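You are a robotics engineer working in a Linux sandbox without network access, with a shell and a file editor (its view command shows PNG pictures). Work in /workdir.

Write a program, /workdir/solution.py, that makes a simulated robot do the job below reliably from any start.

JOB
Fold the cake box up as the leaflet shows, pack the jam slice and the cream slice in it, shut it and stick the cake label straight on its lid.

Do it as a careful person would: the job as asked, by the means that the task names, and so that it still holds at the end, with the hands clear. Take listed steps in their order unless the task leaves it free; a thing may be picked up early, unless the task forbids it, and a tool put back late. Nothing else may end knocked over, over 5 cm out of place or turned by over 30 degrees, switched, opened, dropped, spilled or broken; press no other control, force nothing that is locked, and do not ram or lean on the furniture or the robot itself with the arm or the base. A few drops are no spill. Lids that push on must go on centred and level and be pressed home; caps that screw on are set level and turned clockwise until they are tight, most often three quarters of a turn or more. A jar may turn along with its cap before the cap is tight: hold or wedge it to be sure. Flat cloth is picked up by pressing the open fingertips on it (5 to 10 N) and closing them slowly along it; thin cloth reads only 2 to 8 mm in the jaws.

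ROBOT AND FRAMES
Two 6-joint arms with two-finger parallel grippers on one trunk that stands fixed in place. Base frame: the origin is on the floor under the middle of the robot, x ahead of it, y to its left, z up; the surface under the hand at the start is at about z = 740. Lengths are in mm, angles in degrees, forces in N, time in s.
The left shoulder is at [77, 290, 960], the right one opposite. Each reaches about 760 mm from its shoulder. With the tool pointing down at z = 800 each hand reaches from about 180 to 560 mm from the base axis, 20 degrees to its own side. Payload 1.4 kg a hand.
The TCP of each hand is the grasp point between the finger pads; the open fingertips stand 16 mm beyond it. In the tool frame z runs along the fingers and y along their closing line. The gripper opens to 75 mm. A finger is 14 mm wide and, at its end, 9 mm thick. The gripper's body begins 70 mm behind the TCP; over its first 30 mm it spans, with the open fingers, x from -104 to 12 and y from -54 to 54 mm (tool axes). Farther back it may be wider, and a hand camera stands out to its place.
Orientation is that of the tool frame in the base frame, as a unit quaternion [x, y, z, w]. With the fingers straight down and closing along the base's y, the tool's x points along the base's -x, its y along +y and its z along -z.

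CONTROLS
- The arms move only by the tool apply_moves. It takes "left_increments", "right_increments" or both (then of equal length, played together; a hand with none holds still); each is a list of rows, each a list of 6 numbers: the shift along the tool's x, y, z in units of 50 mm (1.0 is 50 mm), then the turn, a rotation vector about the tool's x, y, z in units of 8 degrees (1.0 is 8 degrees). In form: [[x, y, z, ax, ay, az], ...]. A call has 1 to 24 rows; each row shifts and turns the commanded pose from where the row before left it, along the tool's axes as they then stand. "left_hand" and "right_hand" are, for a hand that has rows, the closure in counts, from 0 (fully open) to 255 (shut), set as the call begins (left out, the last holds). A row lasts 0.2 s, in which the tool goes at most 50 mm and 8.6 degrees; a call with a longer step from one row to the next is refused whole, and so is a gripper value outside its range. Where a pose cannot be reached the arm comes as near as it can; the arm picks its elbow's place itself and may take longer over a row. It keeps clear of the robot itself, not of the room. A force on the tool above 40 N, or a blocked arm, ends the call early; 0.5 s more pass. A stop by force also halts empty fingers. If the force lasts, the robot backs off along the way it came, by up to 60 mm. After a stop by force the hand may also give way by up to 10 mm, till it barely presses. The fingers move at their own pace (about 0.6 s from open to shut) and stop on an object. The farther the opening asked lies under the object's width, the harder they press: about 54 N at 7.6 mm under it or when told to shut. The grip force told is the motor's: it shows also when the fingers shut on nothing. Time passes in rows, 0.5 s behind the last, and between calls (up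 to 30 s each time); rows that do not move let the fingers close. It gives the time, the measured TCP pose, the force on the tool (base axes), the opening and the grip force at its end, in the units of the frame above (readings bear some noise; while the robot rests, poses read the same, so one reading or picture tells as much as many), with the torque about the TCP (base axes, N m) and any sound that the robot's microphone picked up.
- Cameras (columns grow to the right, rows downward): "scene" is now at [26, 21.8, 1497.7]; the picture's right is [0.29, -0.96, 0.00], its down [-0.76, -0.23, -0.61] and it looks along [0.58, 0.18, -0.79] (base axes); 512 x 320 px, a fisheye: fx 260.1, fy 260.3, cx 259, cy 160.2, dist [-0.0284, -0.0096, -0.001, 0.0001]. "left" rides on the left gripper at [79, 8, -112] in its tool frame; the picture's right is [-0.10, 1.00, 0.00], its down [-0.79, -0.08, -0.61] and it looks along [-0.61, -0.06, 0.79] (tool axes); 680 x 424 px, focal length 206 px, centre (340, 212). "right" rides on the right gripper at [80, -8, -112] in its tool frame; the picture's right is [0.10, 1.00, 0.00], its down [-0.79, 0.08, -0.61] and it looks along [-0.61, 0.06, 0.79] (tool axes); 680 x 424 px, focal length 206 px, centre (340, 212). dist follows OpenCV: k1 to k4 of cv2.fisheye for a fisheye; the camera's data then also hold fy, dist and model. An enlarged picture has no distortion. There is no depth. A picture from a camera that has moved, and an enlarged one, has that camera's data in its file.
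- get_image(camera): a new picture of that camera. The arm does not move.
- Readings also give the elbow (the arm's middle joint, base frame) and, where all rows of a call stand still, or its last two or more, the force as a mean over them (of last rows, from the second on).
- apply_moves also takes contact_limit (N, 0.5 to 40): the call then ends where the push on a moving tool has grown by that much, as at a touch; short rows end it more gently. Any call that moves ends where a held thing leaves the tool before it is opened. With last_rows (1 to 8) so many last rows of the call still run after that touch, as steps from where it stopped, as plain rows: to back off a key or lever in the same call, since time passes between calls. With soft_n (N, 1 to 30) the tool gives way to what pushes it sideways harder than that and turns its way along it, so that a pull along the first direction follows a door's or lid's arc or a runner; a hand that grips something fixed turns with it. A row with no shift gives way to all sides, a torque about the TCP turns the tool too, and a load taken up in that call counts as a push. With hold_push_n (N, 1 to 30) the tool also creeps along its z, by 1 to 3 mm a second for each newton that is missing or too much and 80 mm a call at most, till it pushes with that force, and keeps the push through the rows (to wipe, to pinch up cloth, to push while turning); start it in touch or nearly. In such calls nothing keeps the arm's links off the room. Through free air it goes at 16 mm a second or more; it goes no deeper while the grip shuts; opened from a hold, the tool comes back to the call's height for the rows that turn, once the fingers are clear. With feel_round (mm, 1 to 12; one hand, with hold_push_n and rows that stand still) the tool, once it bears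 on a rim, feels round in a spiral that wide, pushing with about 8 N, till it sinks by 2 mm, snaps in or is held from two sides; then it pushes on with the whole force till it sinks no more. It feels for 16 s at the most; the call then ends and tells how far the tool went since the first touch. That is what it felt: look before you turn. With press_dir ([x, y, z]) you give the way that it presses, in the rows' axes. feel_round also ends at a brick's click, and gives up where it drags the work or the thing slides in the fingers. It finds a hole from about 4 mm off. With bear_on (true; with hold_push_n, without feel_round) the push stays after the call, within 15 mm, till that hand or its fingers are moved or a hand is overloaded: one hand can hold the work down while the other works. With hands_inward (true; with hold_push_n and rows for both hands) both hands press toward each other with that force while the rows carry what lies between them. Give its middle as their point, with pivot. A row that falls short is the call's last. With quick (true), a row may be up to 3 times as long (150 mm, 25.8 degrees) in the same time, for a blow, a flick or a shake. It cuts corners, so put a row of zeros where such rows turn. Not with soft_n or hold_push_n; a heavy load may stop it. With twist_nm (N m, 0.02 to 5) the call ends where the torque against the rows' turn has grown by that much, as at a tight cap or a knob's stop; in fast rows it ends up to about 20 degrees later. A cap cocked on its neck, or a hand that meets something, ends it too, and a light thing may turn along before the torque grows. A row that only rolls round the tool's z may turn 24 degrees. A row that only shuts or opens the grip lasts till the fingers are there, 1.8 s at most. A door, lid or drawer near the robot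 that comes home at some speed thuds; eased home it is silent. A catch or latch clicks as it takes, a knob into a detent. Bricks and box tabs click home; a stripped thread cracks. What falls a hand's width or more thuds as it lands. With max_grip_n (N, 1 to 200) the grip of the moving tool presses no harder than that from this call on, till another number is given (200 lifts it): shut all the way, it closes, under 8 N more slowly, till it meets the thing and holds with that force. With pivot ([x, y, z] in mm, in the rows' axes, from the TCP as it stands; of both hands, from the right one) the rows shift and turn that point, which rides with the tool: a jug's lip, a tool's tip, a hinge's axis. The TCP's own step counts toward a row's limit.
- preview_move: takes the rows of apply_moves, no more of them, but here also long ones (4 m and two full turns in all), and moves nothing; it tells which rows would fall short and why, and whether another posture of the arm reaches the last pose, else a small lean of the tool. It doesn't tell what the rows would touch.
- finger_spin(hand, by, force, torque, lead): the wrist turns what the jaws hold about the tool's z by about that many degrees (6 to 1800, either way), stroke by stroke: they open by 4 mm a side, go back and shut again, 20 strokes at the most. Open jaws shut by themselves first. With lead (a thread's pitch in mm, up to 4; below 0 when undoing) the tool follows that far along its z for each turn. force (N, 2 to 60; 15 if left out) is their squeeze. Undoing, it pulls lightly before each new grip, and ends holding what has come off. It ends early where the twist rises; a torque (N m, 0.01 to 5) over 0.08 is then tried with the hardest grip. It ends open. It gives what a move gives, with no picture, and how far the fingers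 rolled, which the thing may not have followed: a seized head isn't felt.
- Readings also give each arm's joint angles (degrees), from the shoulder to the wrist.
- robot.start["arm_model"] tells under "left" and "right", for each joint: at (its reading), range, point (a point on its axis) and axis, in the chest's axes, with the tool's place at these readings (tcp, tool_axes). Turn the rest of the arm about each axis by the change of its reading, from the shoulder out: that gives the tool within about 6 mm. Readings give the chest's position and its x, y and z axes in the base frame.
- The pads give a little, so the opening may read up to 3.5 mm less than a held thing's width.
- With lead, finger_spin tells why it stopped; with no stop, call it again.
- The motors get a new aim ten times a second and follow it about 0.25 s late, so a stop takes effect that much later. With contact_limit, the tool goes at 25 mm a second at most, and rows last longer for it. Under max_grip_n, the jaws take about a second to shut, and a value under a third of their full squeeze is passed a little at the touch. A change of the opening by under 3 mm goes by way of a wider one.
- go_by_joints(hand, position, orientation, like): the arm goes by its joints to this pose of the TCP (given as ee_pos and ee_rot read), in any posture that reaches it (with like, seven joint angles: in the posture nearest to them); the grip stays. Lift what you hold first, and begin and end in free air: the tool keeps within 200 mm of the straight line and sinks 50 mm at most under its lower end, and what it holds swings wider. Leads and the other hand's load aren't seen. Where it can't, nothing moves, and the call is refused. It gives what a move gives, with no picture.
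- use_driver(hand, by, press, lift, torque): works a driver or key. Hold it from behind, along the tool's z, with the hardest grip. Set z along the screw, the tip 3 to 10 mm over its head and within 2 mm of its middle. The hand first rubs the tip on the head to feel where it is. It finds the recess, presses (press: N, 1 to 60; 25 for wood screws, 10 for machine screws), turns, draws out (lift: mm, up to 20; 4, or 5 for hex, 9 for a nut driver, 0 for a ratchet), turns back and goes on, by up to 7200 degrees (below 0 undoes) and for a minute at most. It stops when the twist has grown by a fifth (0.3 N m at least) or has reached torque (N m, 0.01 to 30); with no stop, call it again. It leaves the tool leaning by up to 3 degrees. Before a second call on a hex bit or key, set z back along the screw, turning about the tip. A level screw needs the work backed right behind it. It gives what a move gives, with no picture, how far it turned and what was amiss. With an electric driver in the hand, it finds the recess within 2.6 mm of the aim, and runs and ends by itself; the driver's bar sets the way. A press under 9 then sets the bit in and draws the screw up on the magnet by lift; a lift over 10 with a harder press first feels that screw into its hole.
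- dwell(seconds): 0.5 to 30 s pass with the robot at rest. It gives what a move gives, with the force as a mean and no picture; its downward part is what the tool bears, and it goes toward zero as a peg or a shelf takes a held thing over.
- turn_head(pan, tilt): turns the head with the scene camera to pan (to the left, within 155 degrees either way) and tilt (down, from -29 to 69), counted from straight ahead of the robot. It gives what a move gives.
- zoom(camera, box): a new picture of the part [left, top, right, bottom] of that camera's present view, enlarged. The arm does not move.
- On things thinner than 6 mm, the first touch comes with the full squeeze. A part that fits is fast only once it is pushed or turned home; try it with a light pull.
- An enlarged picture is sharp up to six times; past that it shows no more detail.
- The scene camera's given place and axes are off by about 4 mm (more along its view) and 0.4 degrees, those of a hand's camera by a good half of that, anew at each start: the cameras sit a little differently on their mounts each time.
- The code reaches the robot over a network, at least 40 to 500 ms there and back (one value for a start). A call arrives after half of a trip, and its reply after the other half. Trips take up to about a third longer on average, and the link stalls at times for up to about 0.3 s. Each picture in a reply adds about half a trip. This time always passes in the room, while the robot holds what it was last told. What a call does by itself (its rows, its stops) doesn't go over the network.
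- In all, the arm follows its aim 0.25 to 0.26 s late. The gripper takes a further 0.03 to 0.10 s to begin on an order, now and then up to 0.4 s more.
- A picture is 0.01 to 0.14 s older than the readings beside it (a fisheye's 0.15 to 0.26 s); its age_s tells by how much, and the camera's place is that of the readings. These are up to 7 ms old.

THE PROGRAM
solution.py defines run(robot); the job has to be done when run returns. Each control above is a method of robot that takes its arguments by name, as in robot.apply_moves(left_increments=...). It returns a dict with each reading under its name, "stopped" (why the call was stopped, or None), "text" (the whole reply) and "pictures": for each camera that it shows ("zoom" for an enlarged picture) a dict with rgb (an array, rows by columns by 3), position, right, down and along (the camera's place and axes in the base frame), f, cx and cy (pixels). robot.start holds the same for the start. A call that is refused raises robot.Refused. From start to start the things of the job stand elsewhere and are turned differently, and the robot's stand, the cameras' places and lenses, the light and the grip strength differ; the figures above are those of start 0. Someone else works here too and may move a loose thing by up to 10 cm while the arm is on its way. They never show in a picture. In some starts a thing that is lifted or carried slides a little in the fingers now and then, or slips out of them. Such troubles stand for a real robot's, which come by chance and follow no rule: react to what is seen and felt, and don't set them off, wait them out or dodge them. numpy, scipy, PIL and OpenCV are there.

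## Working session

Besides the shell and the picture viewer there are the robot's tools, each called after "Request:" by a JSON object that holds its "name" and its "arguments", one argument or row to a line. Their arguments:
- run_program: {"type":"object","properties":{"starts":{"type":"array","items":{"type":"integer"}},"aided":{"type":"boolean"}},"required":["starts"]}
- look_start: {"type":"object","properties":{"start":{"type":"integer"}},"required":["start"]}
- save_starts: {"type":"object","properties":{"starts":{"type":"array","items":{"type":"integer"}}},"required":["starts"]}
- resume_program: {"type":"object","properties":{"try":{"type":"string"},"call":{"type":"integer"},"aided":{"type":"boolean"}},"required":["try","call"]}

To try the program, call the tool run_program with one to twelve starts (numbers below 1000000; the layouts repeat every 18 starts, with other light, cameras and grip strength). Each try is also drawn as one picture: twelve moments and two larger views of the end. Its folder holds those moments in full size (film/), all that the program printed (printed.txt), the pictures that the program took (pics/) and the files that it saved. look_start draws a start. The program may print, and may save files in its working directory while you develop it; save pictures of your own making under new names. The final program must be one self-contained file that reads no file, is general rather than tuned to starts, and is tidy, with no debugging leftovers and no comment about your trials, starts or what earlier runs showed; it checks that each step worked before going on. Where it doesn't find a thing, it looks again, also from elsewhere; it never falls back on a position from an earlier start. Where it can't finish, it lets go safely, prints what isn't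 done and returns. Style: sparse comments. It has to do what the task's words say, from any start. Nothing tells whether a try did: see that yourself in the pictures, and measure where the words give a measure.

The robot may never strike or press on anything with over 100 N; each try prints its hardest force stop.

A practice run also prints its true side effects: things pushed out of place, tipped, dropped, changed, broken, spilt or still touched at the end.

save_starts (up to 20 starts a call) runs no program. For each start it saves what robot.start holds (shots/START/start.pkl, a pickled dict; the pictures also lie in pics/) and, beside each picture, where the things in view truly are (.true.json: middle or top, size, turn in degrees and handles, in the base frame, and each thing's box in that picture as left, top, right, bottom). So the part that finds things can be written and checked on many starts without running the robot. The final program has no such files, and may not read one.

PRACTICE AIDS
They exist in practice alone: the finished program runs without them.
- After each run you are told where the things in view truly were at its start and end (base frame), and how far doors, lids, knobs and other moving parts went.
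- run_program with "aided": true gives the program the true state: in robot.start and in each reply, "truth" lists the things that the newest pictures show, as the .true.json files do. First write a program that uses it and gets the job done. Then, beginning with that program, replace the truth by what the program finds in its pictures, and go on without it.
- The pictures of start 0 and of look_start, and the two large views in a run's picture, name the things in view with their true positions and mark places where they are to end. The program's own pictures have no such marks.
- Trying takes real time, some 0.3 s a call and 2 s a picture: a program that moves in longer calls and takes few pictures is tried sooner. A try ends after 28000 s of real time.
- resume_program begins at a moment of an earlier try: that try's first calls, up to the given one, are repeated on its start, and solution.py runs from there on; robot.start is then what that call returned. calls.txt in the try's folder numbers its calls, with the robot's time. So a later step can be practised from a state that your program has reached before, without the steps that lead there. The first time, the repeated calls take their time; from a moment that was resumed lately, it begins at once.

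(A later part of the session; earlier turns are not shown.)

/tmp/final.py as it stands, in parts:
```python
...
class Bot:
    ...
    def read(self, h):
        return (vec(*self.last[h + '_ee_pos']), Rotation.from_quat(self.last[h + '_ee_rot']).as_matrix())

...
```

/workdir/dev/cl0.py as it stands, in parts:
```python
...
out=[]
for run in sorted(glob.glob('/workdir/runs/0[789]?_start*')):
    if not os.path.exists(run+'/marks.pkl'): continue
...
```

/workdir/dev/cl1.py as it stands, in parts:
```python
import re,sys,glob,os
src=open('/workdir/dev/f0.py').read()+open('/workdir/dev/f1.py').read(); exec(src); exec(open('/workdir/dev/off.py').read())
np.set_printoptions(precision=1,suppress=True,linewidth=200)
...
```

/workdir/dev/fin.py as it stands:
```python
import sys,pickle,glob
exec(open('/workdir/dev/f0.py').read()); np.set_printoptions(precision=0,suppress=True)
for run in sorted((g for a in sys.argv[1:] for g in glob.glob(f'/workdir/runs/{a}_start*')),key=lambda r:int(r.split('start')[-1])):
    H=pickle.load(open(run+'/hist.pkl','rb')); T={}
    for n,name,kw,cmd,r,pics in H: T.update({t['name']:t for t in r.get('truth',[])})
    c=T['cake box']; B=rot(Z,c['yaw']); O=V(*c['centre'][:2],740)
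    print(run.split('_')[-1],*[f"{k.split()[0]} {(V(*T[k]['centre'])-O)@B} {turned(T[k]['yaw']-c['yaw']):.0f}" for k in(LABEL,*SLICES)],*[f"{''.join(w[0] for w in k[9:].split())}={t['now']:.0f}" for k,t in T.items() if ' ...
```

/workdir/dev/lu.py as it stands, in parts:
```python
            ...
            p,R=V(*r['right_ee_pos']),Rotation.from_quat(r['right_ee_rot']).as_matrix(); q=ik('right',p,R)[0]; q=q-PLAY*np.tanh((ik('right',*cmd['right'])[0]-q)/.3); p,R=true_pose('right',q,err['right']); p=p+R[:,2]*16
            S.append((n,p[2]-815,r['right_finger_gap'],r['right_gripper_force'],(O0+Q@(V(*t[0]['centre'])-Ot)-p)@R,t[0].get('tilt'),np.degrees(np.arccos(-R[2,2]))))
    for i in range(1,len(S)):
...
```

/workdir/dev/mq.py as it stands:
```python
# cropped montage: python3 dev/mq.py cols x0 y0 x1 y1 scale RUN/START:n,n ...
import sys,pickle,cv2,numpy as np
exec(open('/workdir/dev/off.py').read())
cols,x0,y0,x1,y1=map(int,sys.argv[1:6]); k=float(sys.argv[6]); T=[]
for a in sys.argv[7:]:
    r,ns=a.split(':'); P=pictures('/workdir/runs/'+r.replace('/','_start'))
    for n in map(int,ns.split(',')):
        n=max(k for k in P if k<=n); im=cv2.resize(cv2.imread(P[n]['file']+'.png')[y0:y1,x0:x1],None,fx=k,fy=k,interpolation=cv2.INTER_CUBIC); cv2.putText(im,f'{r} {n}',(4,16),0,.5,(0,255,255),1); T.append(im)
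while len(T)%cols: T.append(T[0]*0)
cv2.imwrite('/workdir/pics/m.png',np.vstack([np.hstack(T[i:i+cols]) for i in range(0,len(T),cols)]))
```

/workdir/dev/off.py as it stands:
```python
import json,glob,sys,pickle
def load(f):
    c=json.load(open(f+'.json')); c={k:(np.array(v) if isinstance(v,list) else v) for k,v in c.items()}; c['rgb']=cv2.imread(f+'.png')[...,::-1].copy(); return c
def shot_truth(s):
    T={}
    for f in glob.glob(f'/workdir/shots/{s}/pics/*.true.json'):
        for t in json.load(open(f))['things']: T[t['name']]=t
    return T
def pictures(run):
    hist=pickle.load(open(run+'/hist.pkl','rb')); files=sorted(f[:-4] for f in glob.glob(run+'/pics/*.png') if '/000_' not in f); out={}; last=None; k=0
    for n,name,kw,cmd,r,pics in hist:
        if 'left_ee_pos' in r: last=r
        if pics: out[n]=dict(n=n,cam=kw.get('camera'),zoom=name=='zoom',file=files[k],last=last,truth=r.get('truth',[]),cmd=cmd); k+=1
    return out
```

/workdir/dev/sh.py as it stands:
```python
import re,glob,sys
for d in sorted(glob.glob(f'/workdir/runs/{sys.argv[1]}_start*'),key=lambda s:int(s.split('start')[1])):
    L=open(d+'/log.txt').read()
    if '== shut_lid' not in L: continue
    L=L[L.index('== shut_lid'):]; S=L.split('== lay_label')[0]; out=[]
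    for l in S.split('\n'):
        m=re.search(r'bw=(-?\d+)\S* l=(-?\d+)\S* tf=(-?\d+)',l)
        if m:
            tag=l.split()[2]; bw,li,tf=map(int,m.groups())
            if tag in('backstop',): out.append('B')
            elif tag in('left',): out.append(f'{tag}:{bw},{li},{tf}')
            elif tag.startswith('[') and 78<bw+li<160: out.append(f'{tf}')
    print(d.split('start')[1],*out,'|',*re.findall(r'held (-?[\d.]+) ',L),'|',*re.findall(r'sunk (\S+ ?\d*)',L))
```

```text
truly, at the start (base frame, mm): cake box middle [442.0, 21.0, 741.0], turned -96.0 degrees; jam slice middle [642.0, 169.0, 753.0], turned 116.0 degrees; cake box inside top [446.0, 21.0, 742.0], turned -96.0 degrees; cream slice middle [507.0, 240.0, 755.0], turned -115.0 degrees; cake label middle [554.0, -288.0, 815.0], turned -89.0 degrees; cake box right front ear middle [362.0, -74.0, 741.0], turned to -0.0 degrees (shut 90.0, open 0.0); cake box left front ear middle [383.0, 131.0, 741.0], turned to -0.0 degrees (shut 90.0, open 0.0); cake box front wall middle [371.0, 29.0, 741.0], turned to -0.0 degrees (shut 90.0, open 0.0); cake box right outer wall middle [431.0, -90.0, 741.0], turned to -0.0 degrees (shut 90.0, open 0.0); cake box right wall top middle [428.0, -118.0, 741.0], turned to -0.0 degrees (shut 90.0, open 0.0); cake box right inner wall middle [425.0, -146.0, 741.0], turned to -0.0 degrees (shut 90.0, open 0.0); cake box left outer wall middle [453.0, 133.0, 741.0], turned to -0.0 degrees (shut 90.0, open 0.0); cake box left wall top middle [456.0, 161.0, 741.0], turned to -0.0 degrees (shut 90.0, open 0.0); cake box left inner wall middle [459.0, 188.0, 741.0], turned to -0.0 degrees (shut 90.0, open 0.0); cake box right back ear middle [501.0, -88.0, 741.0], turned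 to 0.0 degrees (shut 90.0, open 0.0); cake box back wall middle [514.0, 14.0, 741.0], turned to 0.0 degrees (shut 90.0, open 0.0)
truly, at the end (base frame, mm): cake box middle [384.0, 58.0, 741.0], turned -93.0 degrees; jam slice middle [378.0, 23.0, 755.0], turned 174.0 degrees; cake box inside top [388.0, 57.0, 742.0], turned -93.0 degrees; cream slice middle [382.0, 87.0, 755.0], turned -3.0 degrees; cake label middle [379.0, 35.0, 792.0], turned -93.0 degrees; cake box left wall top middle [388.0, 141.0, 793.0], turned to 89.6 degrees (shut 90.0, open 0.0); cake box left front ear middle [360.0, 142.0, 766.0], turned to 89.3 degrees (shut 90.0, open 0.0); cake box left outer wall middle [388.0, 143.0, 767.0], turned to 89.4 degrees (shut 90.0, open 0.0); cake box left inner wall middle [388.0, 138.0, 768.0], turned to 89.6 degrees (shut 90.0, open 0.0); cake box left lid wing middle [390.0, 132.0, 772.0], turned to 98.1 degrees (shut 90.0, open 0.0); cake box front wall middle [336.0, 60.0, 767.0], turned to 87.1 degrees (shut 90.0, open 0.0); cake box lid middle [386.0, 57.0, 791.0], turned to 93.8 degrees (shut 90.0, open 0.0); cake box tuck flap middle [341.0, 60.0, 766.0], turned to 85.4 degrees (shut 90.0, open 0.0); cake box right wall top middle [379.0, -26.0, 793.0], turned to 89.1 degrees (shut 90.0, open 0.0); cake box right front ear middle [352.0, -25.0, 766.0], turned to 89.3 degrees (shut 90.0, open 0.0); cake box right outer wall middle [379.0, -28.0, 767.0], turned to 89.4 degrees (shut 90.0, open 0.0)
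truly, parts that move: cake box right front ear turns from 90 (shut) to 0 (open) degrees: -0 at the start, -44.1 to 172 on the way, 89.3 at the end; cake box left front ear turns from 90 (shut) to 0 (open) degrees: -0 at the start, -44.1 to 172 on the way, 89.3 at the end; cake box front wall turns from 90 (shut) to 0 (open) degrees: -0 at the start, -0 to 154.9 on the way, 87.1 at the end; cake box right outer wall turns from 90 (shut) to 0 (open) degrees: -0 at the start, -0.1 to 92.8 on the way, 89.4 at the end; cake box right wall top turns from 90 (shut) to 0 (open) degrees: -0 at the start, -0 to 148.9 on the way, 89.1 at the end; cake box right inner wall turns from 90 (shut) to 0 (open) degrees: -0 at the start, -1 to 106.5 on the way, 90.1 at the end; cake box left outer wall turns from 90 (shut) to 0 (open) degrees: -0 at the start, -0.5 to 90.1 on the way, 89.4 at the end; cake box left wall top turns from 90 (shut) to 0 (open) degrees: -0 at the start, -0 to 144.5 on the way, 89.6 at the end
549; 982; ; make_room@38: the cream slice has been moved

start 125: the program ran to its end; ended at 939 s after 550 calls; force stops 0; side effects: none; picture: runs/091_start125/film.png
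truly, at the start (base frame, mm): cake box middle [383.0, -158.0, 741.0], turned -83.0 degrees; jam slice middle [549.0, 160.0, 753.0], turned 99.0 degrees; cake box inside top [387.0, -158.0, 742.0], turned -83.0 degrees; cream slice middle [303.0, 168.0, 753.0], turned 44.0 degrees; cake label middle [427.0, -468.0, 815.0], turned -89.0 degrees; cake box left inner wall middle [362.0, 9.0, 741.0], turned to -0.0 degrees (shut 90.0, open 0.0); cake box right front ear middle [325.0, -269.0, 741.0], turned to -0.0 degrees (shut 90.0, open 0.0); cake box left wall top middle [366.0, -19.0, 741.0], turned to -0.0 degrees (shut 90.0, open 0.0); cake box front wall middle [311.0, -167.0, 741.0], turned to 0.0 degrees (shut 90.0, open 0.0); cake box left front ear middle [300.0, -64.0, 741.0], turned to -0.0 degrees (shut 90.0, open 0.0); cake box right outer wall middle [396.0, -269.0, 741.0], turned to -0.0 degrees (shut 90.0, open 0.0); cake box left outer wall middle [369.0, -47.0, 741.0], turned to -0.0 degrees (shut 90.0, open 0.0); cake box right wall top middle [400.0, -297.0, 741.0], turned to -0.0 degrees (shut 90.0, open 0.0); cake box right inner wall middle [403.0, -325.0, 741.0], turned to -0.0 degrees (shut 90.0, open 0.0); cake box right back ear middle [465.0, -252.0, 741.0], turned to 0.0 degrees (shut 90.0, open 0.0); cake box back wall middle [454.0, -149.0, 741.0], turned to -0.0 degrees (shut 90.0, open 0.0)
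truly, at the end (base frame, mm): cake box middle [347.0, -17.0, 741.0], turned -91.0 degrees; cream slice middle [345.0, 11.0, 755.0], turned -176.0 degrees; cake label middle [343.0, -40.0, 792.0], turned -91.0 degrees; cake box right wall top middle [346.0, -101.0, 793.0], turned to 88.9 degrees (shut 90.0, open 0.0); cake box right outer wall middle [346.0, -103.0, 767.0], turned to 89.4 degrees (shut 90.0, open 0.0); cake box right inner wall middle [346.0, -98.0, 768.0], turned to 90.3 degrees (shut 90.0, open 0.0); cake box right lid wing middle [349.0, -92.0, 772.0], turned to 98.9 degrees (shut 90.0, open 0.0); cake box left wall top middle [348.0, 66.0, 793.0], turned to 90.4 degrees (shut 90.0, open 0.0); cake box left outer wall middle [348.0, 69.0, 767.0], turned to 89.4 degrees (shut 90.0, open 0.0); cake box left inner wall middle [348.0, 64.0, 768.0], turned to 88.8 degrees (shut 90.0, open 0.0); cake box left lid wing middle [351.0, 58.0, 772.0], turned to 96.9 degrees (shut 90.0, open 0.0); cake box left back ear middle [375.0, 66.0, 766.0], turned to 89.3 degrees (shut 90.0, open 0.0); label feeder middle [475.0, -467.0, 777.0], turned -89.0 degrees; cake box lid middle [350.0, -17.0, 791.0], turned to 94.9 degrees (shut 90.0, open 0.0); cake box front wall middle [300.0, -17.0, 767.0], turned to 88.5 degrees (shut 90.0, open 0.0); cake box tuck flap middle [304.0, -17.0, 766.0], turned to 84.2 degrees (shut 90.0, open 0.0)
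truly, parts that move: cake box left inner wall turns from 90 (shut) to 0 (open) degrees: -0 at the start, -1.8 to 102.6 on the way, 88.8 at the end; cake box right front ear turns from 90 (shut) to 0 (open) degrees: -0 at the start, -49.6 to 172 on the way, 89.4 at the end; cake box left wall top turns from 90 (shut) to 0 (open) degrees: -0 at the start, -0 to 149 on the way, 90.4 at the end; cake box front wall turns from 90 (shut) to 0 (open) degrees: 0 at the start, 0 to 156.5 on the way, 88.5 at the end; cake box left front ear turns from 90 (shut) to 0 (open) degrees: -0 at the start, -49.6 to 172 on the way, 89.4 at the end; cake box right outer wall turns from 90 (shut) to 0 (open) degrees: -0 at the start, -0.3 to 90.5 on the way, 89.4 at the end; cake box left outer wall turns from 90 (shut) to 0 (open) degrees: -0 at the start, -1 to 90 on the way, 89.4 at the end; cake box right wall top turns from 90 (shut) to 0 (open) degrees: -0 at the start, -0 to 147.2 on the way, 88.9 at the end
550; 938;

start 134: the program ran to its end; ended at 835 s after 579 calls; force stops 0; side effects: none; picture: runs/091_start134/film.png
truly, at the start (base frame, mm): cake box middle [346.0, -60.0, 741.0], turned -92.0 degrees; jam slice middle [418.0, 227.0, 753.0], turned 145.0 degrees; cake box inside top [350.0, -60.0, 742.0], turned -92.0 degrees; cream slice middle [318.0, 160.0, 755.0], turned 158.0 degrees; cake label middle [471.0, -385.0, 815.0], turned -67.0 degrees; cake box left inner wall middle [352.0, 108.0, 741.0], turned to -0.0 degrees (shut 90.0, open 0.0); cake box left wall top middle [351.0, 81.0, 741.0], turned to -0.0 degrees (shut 90.0, open 0.0); cake box left outer wall middle [350.0, 52.0, 741.0], turned to -0.0 degrees (shut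 90.0, open 0.0); cake box left front ear middle [279.0, 46.0, 741.0], turned to -0.0 degrees (shut 90.0, open 0.0); cake box left back ear middle [420.0, 41.0, 741.0], turned to 0.0 degrees (shut 90.0, open 0.0); cake box front wall middle [274.0, -57.0, 741.0], turned to -0.0 degrees (shut 90.0, open 0.0); cake box left lid wing middle [493.0, 31.0, 741.0], turned to 0.0 degrees (shut 90.0, open 0.0); cake box back wall middle [418.0, -62.0, 741.0], turned to -0.0 degrees (shut 90.0, open 0.0); cake box right front ear middle [272.0, -160.0, 741.0], turned to -0.0 degrees (shut 90.0, open 0.0); cake box right outer wall middle [341.0, -172.0, 741.0], turned to -0.0 degrees (shut 90.0, open 0.0); cake box right wall top middle [340.0, -200.0, 741.0], turned to -0.0 degrees (shut 90.0, open 0.0)
truly, at the end (base frame, mm): cake box middle [360.0, -23.0, 741.0], turned -87.0 degrees; cream slice middle [354.0, 9.0, 755.0], turned -176.0 degrees; cake label middle [359.0, -48.0, 792.0], turned -87.0 degrees; cake box right wall top middle [363.0, -107.0, 793.0], turned to 88.9 degrees (shut 90.0, open 0.0); cake box right front ear middle [335.0, -108.0, 766.0], turned to 89.3 degrees (shut 90.0, open 0.0); cake box right outer wall middle [364.0, -109.0, 767.0], turned to 89.5 degrees (shut 90.0, open 0.0); cake box right inner wall middle [363.0, -104.0, 768.0], turned to 90.3 degrees (shut 90.0, open 0.0); cake box right lid wing middle [363.0, -98.0, 772.0], turned to 99.5 degrees (shut 90.0, open 0.0); cake box left wall top middle [356.0, 60.0, 793.0], turned to 93.6 degrees (shut 90.0, open 0.0); label feeder middle [516.0, -366.0, 777.0], turned -67.0 degrees; cake box left front ear middle [328.0, 59.0, 766.0], turned to 89.3 degrees (shut 90.0, open 0.0);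 cake box left outer wall middle [356.0, 63.0, 767.0], turned to 89.5 degrees (shut 90.0, open 0.0); cake box left inner wall middle [356.0, 58.0, 767.0], turned to 85.6 degrees (shut 90.0, open 0.0); cake box left lid wing middle [357.0, 52.0, 772.0], turned to 97.0 degrees (shut 90.0, open 0.0); cake box left back ear middle [382.0, 61.0, 765.0], turned to 89.4 degrees (shut 90.0, open 0.0); cake box lid middle [360.0, -23.0, 791.0], turned to 91.9 degrees (shut 90.0, open 0.0)
truly, parts that move: cake box left inner wall turns from 90 (shut) to 0 (open) degrees: -0 at the start, -0 to 104.1 on the way, 85.6 at the end; cake box left wall top turns from 90 (shut) to 0 (open) degrees: -0 at the start, -0 to 144.7 on the way, 93.6 at the end; cake box left outer wall turns from 90 (shut) to 0 (open) degrees: -0 at the start, -0.2 to 90.1 on the way, 89.5 at the end; cake box left front ear turns from 90 (shut) to 0 (open) degrees: -0 at the start, -35.8 to 172 on the way, 89.3 at the end; cake box left back ear turns from 90 (shut) to 0 (open) degrees: 0 at the start, -34.5 to 172 on the way, 89.4 at the end; cake box front wall turns from 90 (shut) to 0 (open) degrees: -0 at the start, -0 to 152.8 on the way, 86.1 at the end; cake box left lid wing turns from 90 (shut) to 0 (open) degrees: 0 at the start, 0 to 172 on the way, 97 at the end; cake box back wall turns from 90 (shut) to 0 (open) degrees: -0 at the start, -0.1 to 152.2 on the way, 90.7 at the end
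579; 834; ; start_front@173: hinge fw stands at 13 degrees; pack@382: the jam slice has been moved; shut_lid@520: hinge l stands at 67 degrees

start 135: the program ran to its end; ended at 852 s after 543 calls; force stops 0; side effects: none; picture: runs/091_start135/film.png
truly, at the start (base frame, mm): cake box middle [426.0, -101.0, 741.0], turned -87.0 degrees; jam slice middle [325.0, 173.0, 753.0], turned 31.0 degrees; cake box inside top [430.0, -101.0, 742.0], turned -87.0 degrees; cream slice middle [491.0, 178.0, 753.0], turned 36.0 degrees; cake label middle [411.0, -347.0, 815.0], turned -123.0 degrees; cake box left front ear middle [350.0, -2.0, 741.0], turned to -0.0 degrees (shut 90.0, open 0.0); cake box right front ear middle [361.0, -208.0, 741.0], turned to -0.0 degrees (shut 90.0, open 0.0); cake box front wall middle [354.0, -105.0, 741.0], turned to 0.0 degrees (shut 90.0, open 0.0); cake box left inner wall middle [417.0, 67.0, 741.0], turned to -0.0 degrees (shut 90.0, open 0.0); cake box left wall top middle [419.0, 39.0, 741.0], turned to -0.0 degrees (shut 90.0, open 0.0); cake box left outer wall middle [420.0, 11.0, 741.0], turned to 0.0 degrees (shut 90.0, open 0.0); cake box right outer wall middle [432.0, -213.0, 741.0], turned to 0.0 degrees (shut 90.0, open 0.0); cake box right wall top middle [433.0, -241.0, 741.0], turned to -0.0 degrees (shut 90.0, open 0.0); cake box right inner wall middle [435.0, -269.0, 741.0], turned to -0.0 degrees (shut 90.0, open 0.0); cake box left back ear middle [491.0, 6.0, 741.0], turned to 0.0 degrees (shut 90.0, open 0.0); cake box right back ear middle [502.0, -200.0, 741.0], turned to 0.0 degrees (shut 90.0, open 0.0)
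truly, at the end (base frame, mm): cake box middle [354.0, -16.0, 741.0], turned -84.0 degrees; cream slice middle [349.0, 14.0, 755.0], turned 8.0 degrees; cake label middle [356.0, -38.0, 792.0], turned -85.0 degrees; label feeder middle [451.0, -374.0, 777.0], turned -123.0 degrees; cake box right wall top middle [362.0, -100.0, 793.0], turned to 91.8 degrees (shut 90.0, open 0.0); cake box right front ear middle [334.0, -102.0, 766.0], turned to 89.3 degrees (shut 90.0, open 0.0); cake box right outer wall middle [362.0, -102.0, 767.0], turned to 89.4 degrees (shut 90.0, open 0.0); cake box right inner wall middle [362.0, -97.0, 768.0], turned to 87.4 degrees (shut 90.0, open 0.0); cake box right lid wing middle [364.0, -91.0, 772.0], turned to 96.6 degrees (shut 90.0, open 0.0); cake box left wall top middle [346.0, 67.0, 793.0], turned to 90.7 degrees (shut 90.0, open 0.0); cake box left outer wall middle [346.0, 70.0, 767.0], turned to 89.4 degrees (shut 90.0, open 0.0); cake box left front ear middle [318.0, 64.0, 766.0], turned to 89.3 degrees (shut 90.0, open 0.0); cake box left inner wall middle [346.0, 64.0, 768.0], turned to 88.5 degrees (shut 90.0, open 0.0); cake box left lid wing middle [349.0, 59.0, 772.0], turned to 96.8 degrees (shut 90.0, open 0.0); cake box lid middle [357.0, -16.0, 791.0], turned to 94.5 degrees (shut 90.0, open 0.0); cake box front wall middle [307.0, -21.0, 767.0], turned to 86.7 degrees (shut 90.0, open 0.0)
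truly, parts that move: cake box left front ear turns from 90 (shut) to 0 (open) degrees: -0 at the start, -52.9 to 172 on the way, 89.3 at the end; cake box right front ear turns from 90 (shut) to 0 (open) degrees: -0 at the start, -52.9 to 172 on the way, 89.3 at the end; cake box front wall turns from 90 (shut) to 0 (open) degrees: 0 at the start, 0 to 157.2 on the way, 86.7 at the end; cake box left inner wall turns from 90 (shut) to 0 (open) degrees: -0 at the start, -0 to 106.5 on the way, 88.5 at the end; cake box left wall top turns from 90 (shut) to 0 (open) degrees: -0 at the start, -0 to 147.4 on the way, 90.7 at the end; cake box left outer wall turns from 90 (shut) to 0 (open) degrees: 0 at the start, -0.7 to 89.9 on the way, 89.4 at the end; cake box right outer wall turns from 90 (shut) to 0 (open) degrees: 0 at the start, -0.4 to 90.6 on the way, 89.4 at the end; cake box right wall top turns from 90 (shut) to 0 (open) degrees: -0 at the start, -0 to 145.6 on the way, 91.8 at the end
543; 851;
```

```bash
cd /workdir; for i in 0 1 2 3; do cp dev/f$i.py dev/f${i}_091.py; done; python3 dev/fin.py 091; python3 dev/sh.py 091; for s in 108 121; do grep -B4 -A3 -i "stopped.*force\|force.*stop" runs/091_start$s/log.txt | cut -c1-220; echo; done; grep -B8 -A14 "UPSET" runs/091_start113/log.txt | cut -c1-200
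```

```text
start108 cake [25. -4. 52.] 1 jam [34. -2. 15.] -90 cream [-29.  -5.  15.] 92 fw=86 bw=86 l=96 tf=82
start110 cake [25. -5. 52.] 0 jam [33. -2. 15.] 90 cream [-28.   5.  15.] -102 fw=87 bw=90 l=92 tf=87
start111 cake [23. -3. 52.] 0 jam [32. -3. 15.] 89 cream [-30.  -4.  15.] -88 fw=89 bw=88 l=95 tf=84
start113 cake [22. -2. 52.] 0 jam [32. -2. 15.] 90 cream [-29.  -4.  15.] 93 bw=87 fw=86 l=96 tf=83
start114 cake [20. -2. 52.] 1 jam [33.  3. 15.] -90 cream [-31.   0.  15.] -87 fw=87 bw=88 l=95 tf=84
start115 cake [25.  1. 52.] 0 jam [30. -1. 15.] 90 cream [-32.  -5.  15.] 92 fw=87 tf=85 bw=88 l=94
start119 cake [24. -1. 52.] 2 jam [33.  3. 15.] 89 cream [-32.  -4.  15.] -87 tf=85 l=94 bw=89 fw=88
start121 cake [25. -0. 52.] -5 jam [34. -5. 15.] 88 cream [-28.   0.  15.] 92 fw=88 bw=92 l=91 tf=88
start122 cake [23. -4. 52.] 0 jam [35. -4. 15.] -93 cream [-29.  -4.  15.] 90 fw=87 bw=89 l=94 tf=85
start125 cake [23. -4. 52.] 0 jam [31. -3. 15.] -90 cream [-28.  -2.  15.] -85 fw=88 bw=88 l=95 tf=84
start134 cake [25. -2. 52.] 0 jam [33. -4. 15.] -92 cream [-32.  -4.  15.] -89 fw=86 bw=91 l=92 tf=87
start135 cake [22. -0. 52.] -1 jam [31. -2. 15.] 88 cream [-30.  -2.  15.] 92 fw=87 bw=88 l=94 tf=85
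108 101 107 B 105 106 104 106 104 105 left:86,96,82 | 17.0 18.0 | 6.2 9.6 38
110 95 99 108 B 100 107 106 105 103 106 left:90,92,87 | 16.0 17.0 | 4.1 10.8 38
111 99 101 113 B 110 109 108 106 107 107 left:87,95,84 | 17.0 17.0 | 6.5 9.6 39
113 108 102 B 105 106 106 105 106 106 left:87,96,83 | 18.0 18.0 | 4.1 11.6 37
114 102 109 B 109 108 108 112 111 111 left:88,95,84 | 19.0 20.0 | 5.7 9.0 37
115 97 104 110 B 108 107 107 106 106 108 left:88,94,85 | 20.0 20.0 | 4.7 10.9 37
119 103 109 B 110 107 109 113 112 112 left:89,94,85 | 16.0 17.0 | 4.1 10.1 37
121 109 B 104 102 101 100 101 103 left:92,91,88 | 31.0 31.0 | 6.1 9.6 38
122 93 102 B 106 107 109 106 109 108 left:89,94,85 | 21.0 20.0 | 4.8 8.1 37 9.5 37
125 106 108 B 108 107 106 112 109 110 left:88,95,84 | 20.0 22.0 | 5.4 9.1 38
134 101 105 B 102 102 104 104 105 105 left:86,96,83 left:91,92,87 | 28.0 28.0 | 5.5 10.4 37
135 101 106 B 104 103 104 104 104 105 left:88,95,84 | 20.0 21.0 | 5.5 10.0 38
260 429 pull fw=87 bw=58? rfe=91 rbe=92 row=54 rwt=49 riw=-2 | 373 -12 -90.0  [112  -5  68] [-5  2  1]
266 436 free fw=87 bw=58? rfe=91 rbe=92 row=23 rwt=74 riw=0 | 373 -12 -90.0  [148   0  11] [ 0 -4 -2]
267 439 75 fw=88 bw=61 rfe=91 rbe=92 row=84 rwt=74 riw=0 | 373 -12 -90.0 1 [92  4 44] [-5  2  0]
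268 442 tilt fw=88 bw=61 rfe=91 rbe=92 row=85 rwt=74 riw=0 | 373 -12 -90.0 1 [91 -2 42] [-1 -2 -1]
  [270] ['stopped in row 16 (right hand): the force on the tool passed its limit at 40 N (the readings are from after the stop); the commanded pose is now the measured one']
271 448 down fw=87 bw=65 rfe=89 rbe=88 row=88 rwt=74 riw=73 | 374 -12 -90.0  [92 -5  3] [-1 -1 -8]
  [272] ['stopped in row 5 (right hand): the held thing left the tool; the commanded pose is now the measured one']
273 451 28 fw=87 bw=65 rfe=91 rbe=89 row=89 rwt=90 riw=68 | 375 -12 -90.0  [88 -3  4] [ 1 -1 -3]

261 447 pull fw=87 bw=58? rfe=91 rbe=91 row=54 rwt=48 riw=-0 | 397 -13 -89.0  [111  -6  68] [-1  0  0]
267 454 free fw=87 bw=58? rfe=91 rbe=91 row=23 rwt=73 riw=2 | 397 -13 -89.0  [147  -2  12] [ 0 -2 -3]
268 457 75 fw=87 bw=63 rfe=91 rbe=91 row=84 rwt=73 riw=2 | 397 -13 -89.0  [91  2 45] [-2  1 -1]
269 459 tilt fw=87 bw=63 rfe=91 rbe=91 row=84 rwt=73 riw=2 | 397 -13 -89.0 1 [92 -3 43] [-1 -1 -2]
  [271] ['stopped in row 16 (right hand): the force on the tool passed its limit at 40 N (the readings are from after the stop); the commanded pose is now the measured one']
272 466 down fw=86 bw=66 rfe=89 rbe=88 row=87 rwt=72 riw=72 | 398 -13 -90.0  [90 -7  3] [ 0 -1 -9]
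273 468 28 fw=87 bw=66 rfe=92 rbe=90 row=90 rwt=86 riw=69 | 398 -13 -89.0  [86 -5  4] [ 0  1 -3]
  [274] ['stopped in row 4 (right hand): the held thing left the tool; the commanded pose is now the measured one']

376 FOUND cream slice 0.7 [374.5 385.  767. ] 69 [-2.6 -0.1] 0.8
  in box [-384.    30.4   27. ]
  take cream slice [374.5 385.  747. ] (np.float64(69.41305327664486), 20)
  close cream slice 0.91 [0.7 1.3 0. ] -0.3
  gap 41.6
384 LOOK q0.88 [-0.7  0.4] -0.1  tf44-5 rlw96+10 llw100-10
  [385] ['stopped in row 1 (left hand): the held thing left the tool; the commanded pose is now the measured one']
388 STRAY 0
388 UPSET pack the cream slice is not in the fingers
== pack cream slice -31
396 LOOK q0.88 [-0.7  0.5] -0.1  rlw96+11 llw100-10
397 FOUND cream slice 0.73 [372.1 381.6 767. ] 75 [-3.  -0.5] 1.1
  in box [-380.8   27.7   27. ]
  take cream slice [372.1 381.6 747. ] (np.float64(74.73522208301858), 20)
  close cream slice 0.91 [0.5 1.  0. ] -1.0
  gap 41.7
405 LOOK q0.87 [-0.8  0.4] -0.1  rlw96+10 llw100-10
407 STRAY 0
  down 41.7
414 FOUND cream slice 0.8 [378.1  28.5 768.5] 5 [-0.7  0.4] 0.2
  in box [-28.7  -0.   28.5]
== wing_in right
415 LOOK q0.89 [-0.6  0.6] 0.1  tf43-4 rlw96+10 llw100-9
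```

```bash
cd /workdir; grep -B14 -A3 "UPSET start_front" runs/091_start134/log.txt | cut -c1-200; grep -B48 -A16 "UPSET shut_lid" runs/091_start134/log.txt | cut -c1-200; tail -18 runs/091_start121/log.txt | cut -c1-160
```

```text
143 211 7 llw=172 l=0 | 314 -8 -90.0  [-53 146   9] [ 1 -2 -8]
144 213 9 llw=172 l=0 | 314 -8 -90.0  [-53 146   8] [  1  -3 -11]
145 214 12 llw=172 l=0 | 314 -8 -90.0  [-53 146   8] [  1  -1 -13]
147 218 wing llw=100 l=0 | 314 -8 -90.0  [-98 147  68] [2 5 2]
149 LOOK q0.83 [ 0.8 -0.4] -0.1  rlw100+16 riw4-5 lwt75+5 liw8-6
== slide_box right 1
152 STRAY 0
157 235 carried | 360 -70 -1.0  [139  -1  79] [-36 -22  -7]
159 LOOK q0.83 [ 0.5 -0.2] 0.6  liw8-5
== start_front
163 STRAY 0
169 254 75 fw=14 lfe=0 rfe=0 | 360 -70 -1.0  [-23 -47  51] [-7  2 -1]
171 258 front fw=14 lfe=0 rfe=0 | 360 -71 -1.0  [ -20 -112   75] [-8  0  1]
173 LOOK q0.86 [ 0.3 -0.3] 0.7  lfe0-8 liw8-4
173 UPSET start_front hinge fw stands at 13 degrees
== start_front
177 STRAY 0
183 276 75 fw=79 lfe=0 rfe=0 | 360 -71 -1.0  [-22 -54  45] [-8  5  0]
410 FOUND cream slice 0.83 [399.7 327.9 767. ] -180 [-0.8 -1.7] -0.2
  in box [-342.6   21.    27. ]
  take cream slice [399.7 327.9 747. ] (np.float64(-0.3818174332794797), 20)
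  close cream slice 0.91 [1.1 1.9 0. ] -0.2
  gap 41.5
418 LOOK q0.95 [0.1 1. ] 0.6  tf46-4 rlw100+16 riw91-7 llw97-5
420 STRAY 0
  down 41.2
429 FOUND cream slice 0.8 [377.2  16.5 768.5] -180 [-0.2 -1.1] -0.0
  in box [-31.1   1.6  28.5]
== wing_in right
430 LOOK q0.95 [0.1 1. ] 0.6  tf46-4 riw91-7 llw97-5
== shut_lid
432 LOOK q0.95 [0. 1.] 0.6  riw91-7
435 STRAY 0
441 667 held fw=88 bw=84 | 357 -18 -90.0  [-40 -41  32] [ 0 -1 -5]
442 LOOK q0.93 [0.3 0.6] -0.4  fw88-19 tf46-4 riw91-7 llw97+5
445 673 [-0.  6.] fw=89 bw=84 l=-65 tf=45 llw=97? rlw=100 | 356 -18 -90.0  [ 38 165 123] [ 1 -2  1]
449 676 [5. 2.] fw=89 bw=84 l=-64 tf=51 llw=97? rlw=100 | 356 -18 -90.0  [ 38 149 127] [-3  4  0]
453 681 [6. 9.] fw=89 bw=84 l=-48 tf=59 llw=97 rlw=100 | 355 -18 -90.0  [ 39 117 154] [-3  3  3]
454 682 [5. 9.] fw=89 bw=84 l=-34 tf=75 llw=97 rlw=100 | 355 -18 -90.0  [ 38  80 163] [ 5 -7 -2]
458 686 [12.  6.] fw=89 bw=84 l=-19 tf=87 llw=97 rlw=100 | 355 -18 -90.0  [ 35  57 151] [ 1  1 -1]
462 689 [4. 9.] fw=89 bw=84 l=-11 tf=99 llw=97 rlw=100 | 355 -18 -90.0  [ 35  40 144] [ 3 -4 -1]
466 693 [6. 2.] fw=89 bw=84 l=-4 tf=101 llw=97 rlw=100 | 355 -18 -90.0  [ 37  37 140] [-1  3 -2]
470 696 [-3.  9.] fw=89 bw=84 l=3 tf=105 llw=97 rlw=100 | 355 -18 -90.0  [ 36  26 136] [-1  2  1]
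476 706 backstop fw=86? bw=84 l=3 tf=105 llw=97 rlw=100 | 355 -18 -90.0  [ 9 47 33] [1 2 0]
479 708 [-4.  8.] fw=86? bw=84 l=18 tf=102 llw=97 rlw=100 | 355 -18 -90.0  [ 36   4 128] [ 0  0 -1]
481 710 [-5.  5.] fw=86? bw=84 l=29 tf=102 llw=97 rlw=100 | 355 -18 -90.0  [ 36  -9 119] [ 3 -5 -3]
483 712 [-7.  3.] fw=86? bw=84 l=41 tf=104 llw=97 rlw=100 | 355 -18 -90.0  [ 37 -21 103] [ 0 -2 -1]
486 715 [-7. -2.] fw=86 bw=84 l=52 tf=104 llw=97 rlw=100 | 355 -18 -90.0  [ 37 -30  89] [ 2 -2 -3]
487 716 [-8. -2.] fw=86 bw=84 l=63 tf=105 llw=97? rlw=100 | 355 -18 -90.0  [ 37 -34  73] [ 0 -1 -1]
491 719 [-13.  -8.] fw=86 bw=84 l=68 tf=105 llw=97? rlw=100 | 355 -18 -90.0  [ 36 -37  61] [ 1  0 -3]
496 723 [7. 6.] fw=86 bw=84 l=82 tf=91 llw=97? rlw=100 | 348 -19 -93.0  [40 -9 73] [-1  2  0]
497 724 [6. 5.] fw=86 bw=84 l=82 tf=91 llw=97 rlw=100 | 348 -19 -93.0  [ 40 -10  72] [-3  5  0]
501 728 [-1.  2.] fw=86 bw=84 l=87 tf=89 llw=97? rlw=100 | 348 -19 -93.0  [ 41 -10  60] [ 1 -3 -2]
503 730 [-4.  2.] fw=86 bw=84 l=95 tf=83 llw=97? rlw=100 | 348 -19 -93.0  [ 40 -12  53] [-1 -2 -3]
504 731 home fw=86 bw=84 l=99 tf=80 llw=97? rlw=100 | 347 -20 -94.0  [ 40 -14  50] [-1 -1 -4]
505 733 shut fw=86? bw=84 l=99 tf=80 llw=97 rlw=100 | 347 -20 -94.0  [ 37 -14 120] [-3  4  3]
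508 LOOK q0.95 [-0.5  0.8] 0.6  fw86+10 tf80-4 rlw100-12 rwt89+5 riw90-6 llw97-9
511 746 pressed fw=86 bw=84 l=99 tf=80 | 347 -20 -94.0  [ 28 -14  47] [ 0  1 -8]
512 748 58 fw=86 bw=85 l=98 tf=81 | 347 -20 -94.0  [ 28 -15  47] [-1  2 -7]
513 750 49 fw=86 bw=86 l=97 tf=82 | 348 -20 -93.0  [ 29 -13  47] [ 2  0 -7]
514 752 44 fw=86 bw=86 l=97 tf=82 | 349 -20 -92.0  [ 29 -14  47] [ 2  1 -7]
515 753 39 fw=86 bw=86 l=96 tf=83 | 349 -20 -92.0  [ 30 -12  48] [ 0  1 -6]
516 755 50 fw=86 bw=86 l=96 tf=83 | 351 -21 -91.0  [ 30 -10  48] [ 0 -1 -7]
517 757 62 fw=86 bw=86 l=96 tf=83 | 354 -22 -91.0  [28 -5 51] [ 1 -2  2]
518 758 left fw=86 bw=86 l=96 tf=83 | 354 -22 -91.0  [ 28  -5 118] [-2 -1  2]
520 LOOK q0.93 [0.6 0.7] 0.4  l96-29 tf83+22 rlw100-14 rwt89+5 riw90-6 llw97-10
520 UPSET shut_lid hinge l stands at 67 degrees
== shut_lid
523 769 pressed fw=86 bw=86 l=96 tf=83 | 354 -22 -91.0  [ 28 -13  47] [ 1  0 -7]
524 771 58 fw=86 bw=88 l=94 tf=85 | 355 -22 -90.0  [ 29 -11  48] [-1  1 -6]
525 772 49 fw=86 bw=89 l=93 tf=86 | 355 -22 -90.0  [ 29 -13  48] [ 2  1 -6]
526 773 44 fw=86 bw=90 l=93 tf=86 | 355 -22 -90.0  [ 29 -14  47] [ 2  2 -6]
527 775 39 fw=86 bw=91 l=92 tf=87 | 356 -22 -90.0  [ 29 -13  48] [ 0  2 -7]
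528 777 50 fw=86 bw=91 l=92 tf=87 | 357 -23 -89.0  [ 30 -11  48] [ 2 -2 -7]
529 779 62 fw=86 bw=91 l=92 tf=87 | 360 -23 -87.0  [28 -6 50] [ 2 -3  2]
530 781 left fw=86 bw=91 l=92 tf=87 | 360 -23 -87.0  [ 26  -5 117] [ 5 -4  1]
532 LOOK q0.92 [-0.3  0.5] -0.3  rlw100-11 rwt89+4 riw90-6 llw97-8
== lay_label
534 LOOK q0.92 [1.6 0.7] -0.4  tf87-5 rlw100-11 rwt89+4 riw90-6 llw97-8 low90-4
535 FOUND cake label 0.83 [ 471.1 -385.7  815. ] -67 [1.2 0.1] 0.6
  close cake label 0.82 [2.3 0.3 0. ] 0.4
  sunk 5.5
  [546] ['stopped in row 8 (right hand): the held thing left the tool; the commanded pose is now the measured one']
== lay_label
492 LOOK q0.94 [ 1.1 -0.3] -0.5  tf88-5 rlw98-10 riw88-4 llw100-12 lwt91+4
493 FOUND cake label 0.82 [ 414.8 -451.1  815. ] -67 [-0.8 -0.5] 0.6
  close cake label 0.78 [0.5 0.9 0. ] -0.1
  sunk 6.1
  [504] ['stopped in row 8 (right hand): the held thing left the tool; the commanded pose is now the measured one']
  sunk 9.6 38.2
  held 31.0 0.95
  held 31.0 0.89
511 LOOK q0.94 [ 1.  -0.3] -0.5  tf88-5 rlw98-10 riw88-4 llw100-12 lwt91+4
513 STRAY 0
517 809 lay fw=88 bw=92 l=91 tf=88 | 376 -23 -87.0  [ 23 -27  55] [-3  4  0]
  label 0.63 [23.1 -0.9 54. ] -4.8
== press_label
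525 LOOK q0.94 [ 1.  -0.3] -0.5  tf88-5 rlw98-10 riw88-4 llw100-12 lwt91+4
  label 0.73 [23.  -1.6 54. ] -5.0
538 LOOK q0.94 [ 1.1 -0.3] -0.5  tf88-5 rlw98-10 riw88-4 llw100-12 lwt91+4
  label 0.74 [23. -2. 54.] -5.0
```

```bash
cd /workdir; python3 dev/mq.py 4 270 150 410 290 2.4 091/121:512 090/117:512 091/134:554 090/103:531 090/112:530 090/106:541 091/108:515 091/114:530; grep -H "force on the tool" runs/08[79]_start*/log.txt runs/09[01]_start*/log.txt | cut -c1-90; grep -B3 -A3 held runs/090_start1{12,06}/log.txt | grep -E "LOOK|held [0-9]" | cut -c1-70 | tail -12
```

```text
runs/087_start1/log.txt:  [263] ['stopped in row 16 (right hand): the force on the tool pa
runs/087_start14/log.txt:  [340] ['stopped in row 16 (left hand): the force on the tool pa
runs/089_start10/log.txt:  [280] ['stopped in row 16 (right hand): the force on the tool p
runs/091_start108/log.txt:  [270] ['stopped in row 16 (right hand): the force on the tool 
runs/091_start121/log.txt:  [271] ['stopped in row 16 (right hand): the force on the tool 
runs/090_start112/log.txt-508 LOOK q0.94 [-1.  -0.1] 0.1  tf83-4 rlw99
runs/090_start106/log.txt-232 LOOK q0.96 [-0.4 -0.2] -0.3  rlw100+6 rw
runs/090_start106/log.txt-239 LOOK q0.82 [-0.4 -0.6] -0.0  rwt76+6 riw
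runs/090_start106/log.txt-282 LOOK q0.94 [ 0.  -0.1] -0.5  rlw100+4 lw
runs/090_start106/log.txt-302 LOOK q0.97 [-0.6 -0.2] -0.1  bw65+22 l-6
runs/090_start106/log.txt-309 LOOK q0.95 [-1.  -0.7] -0.0  rlw100+7 ll
runs/090_start106/log.txt-412 LOOK q0.98 [-0.2 -0.5] -0.6  tf46-4 rlw9
runs/090_start106/log.txt-422 LOOK q0.88 [-0.3 -1.5] -0.5 tilt1 fw89-2
runs/090_start106/log.txt-521 LOOK q0.96 [-1.  -0.5] -0.0  tf88-4 rlw9
runs/090_start106/log.txt:  held 30.0 0.98
runs/090_start106/log.txt:  held 30.0 0.96
runs/090_start106/log.txt-540 LOOK q0.96 [-1.  -0.5] -0.1  tf88-4 rlw9
```

View /workdir/pics/m.png

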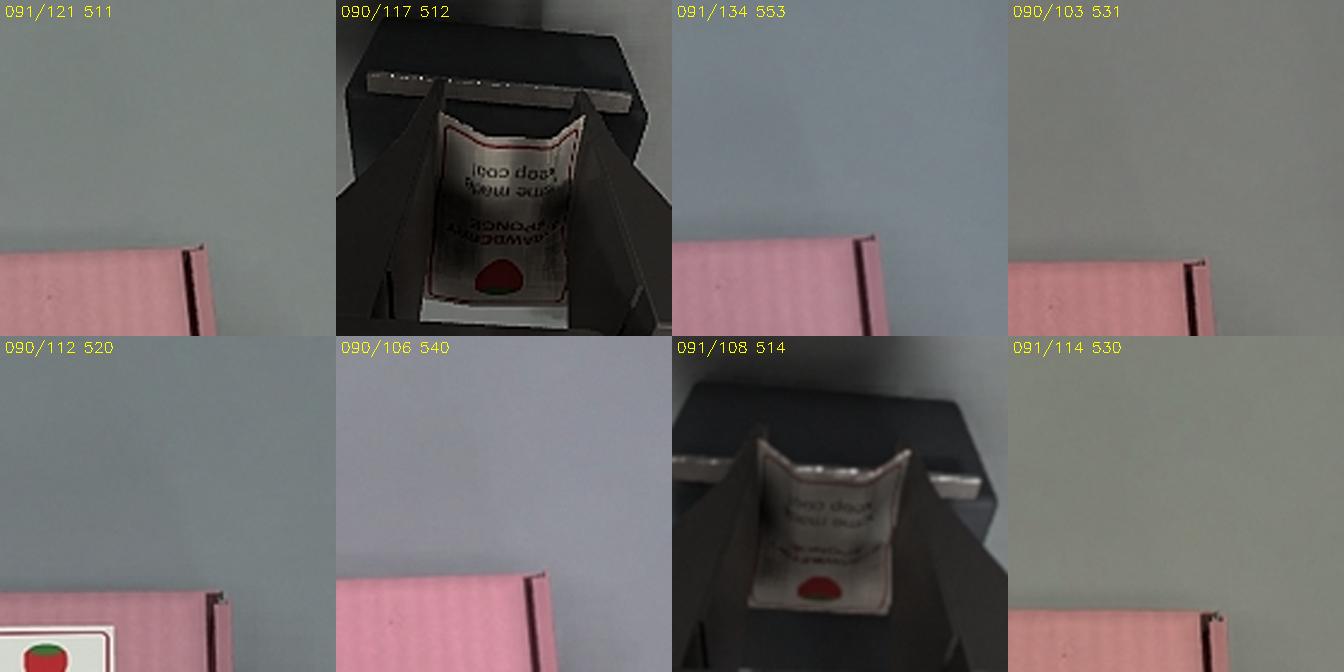

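```bash
cd /workdir; cat > dev/lb.py <<'E'
import sys,pickle,cv2,numpy as np,re
exec(open('/workdir/dev/off.py').read())
T=[]
for a in sys.argv[1:]:
    run='/workdir/runs/'+a.replace('/','_start'); P=pictures(run); H=[p for p in P.values() if p['cam']=='right' and p['n']>400]; held=re.findall(r'  held (\S+)',open(run+'/log.txt').read())[-1]; col=[]
    for p in H[-2:]:
        im=cv2.imread(p['file']+'.png')[150:290,270:410].astype(float); im=np.clip(im*200/np.percentile(im,97),0,255).astype(np.uint8); im=cv2.resize(im,None,fx=2,fy=2,interpolation=cv2.INTER_CUBIC); cv2.putText(im,f'{a} {p["n"]} {held}',(4,16),0,.5,(0,255,255),1); col.append(im)
        t=[t for t in p['truth'] if t['name']=='cake label']; print(a,p['n'],t and {k:t[0].get(k) for k in('centre','yaw','tilt')},round(p['last']['right_finger_gap'],1))
    T.append(np.vstack(col))
cv2.imwrite('/workdir/pics/m.png',np.vstack([np.hstack(T[i:i+5]) for i in range(0,len(T),5)]))
E
python3 dev/lb.py 091/121 090/117 091/134 090/103 090/112 090/106 091/119 091/114 089/0 091/108
```

```text
091/121 510 {'centre': [417.0, -449.0, 876.0], 'yaw': -68.0, 'tilt': 4} 38.3
091/121 521 {'centre': [377.0, -48.0, 793.0], 'yaw': -92.0, 'tilt': 3} 58.2
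090/117 512 {'centre': [414.0, -348.0, 874.0], 'yaw': -123.0, 'tilt': 5} 38.3
090/117 523 {'centre': [356.0, -25.0, 793.0], 'yaw': -93.0, 'tilt': 3} 58.1
091/134 552 {'centre': [476.0, -383.0, 873.0], 'yaw': -67.0, 'tilt': 3} 37.8
091/134 562 {'centre': [359.0, -48.0, 793.0], 'yaw': -87.0, 'tilt': 3} 57.8
090/103 530 {'centre': [420.0, -449.0, 874.0], 'yaw': -68.0, 'tilt': 7} 38.7
090/103 541 {'centre': [377.0, -52.0, 792.0], 'yaw': -89.0, 'tilt': 3} 57.8
090/112 507 {'centre': [506.0, -322.0, 875.0], 'yaw': -66.0, 'tilt': 6} 38.2
090/112 518 {'centre': [378.0, 41.0, 792.0], 'yaw': -89.0, 'tilt': 3} 58.4
090/106 539 {'centre': [379.0, -336.0, 876.0], 'yaw': -84.0, 'tilt': 4} 38.7
090/106 550 {'centre': [391.0, -20.0, 792.0], 'yaw': -88.0, 'tilt': 3} 57.7
091/119 525 {'centre': [452.0, -400.0, 869.0], 'yaw': -86.0, 'tilt': 12} 38.2
091/119 536 {'centre': [350.0, -40.0, 793.0], 'yaw': -90.0, 'tilt': 3} 58.1
091/114 529 {'centre': [482.0, -497.0, 868.0], 'yaw': -75.0, 'tilt': 11} 37.9
091/114 540 {'centre': [366.0, -41.0, 792.0], 'yaw': -90.0, 'tilt': 3} 58.0
089/0 524 {'centre': [479.0, -427.0, 874.0], 'yaw': -106.0, 'tilt': 11} 39.0
089/0 534 {'centre': [354.0, -48.0, 792.0], 'yaw': -91.0, 'tilt': 4} 57.8
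091/108 516 {'centre': [474.0, -427.0, 870.0], 'yaw': -106.0, 'tilt': 14} 38.9
091/108 527 {'centre': [353.0, -50.0, 792.0], 'yaw': -87.0, 'tilt': 3} 57.8
```

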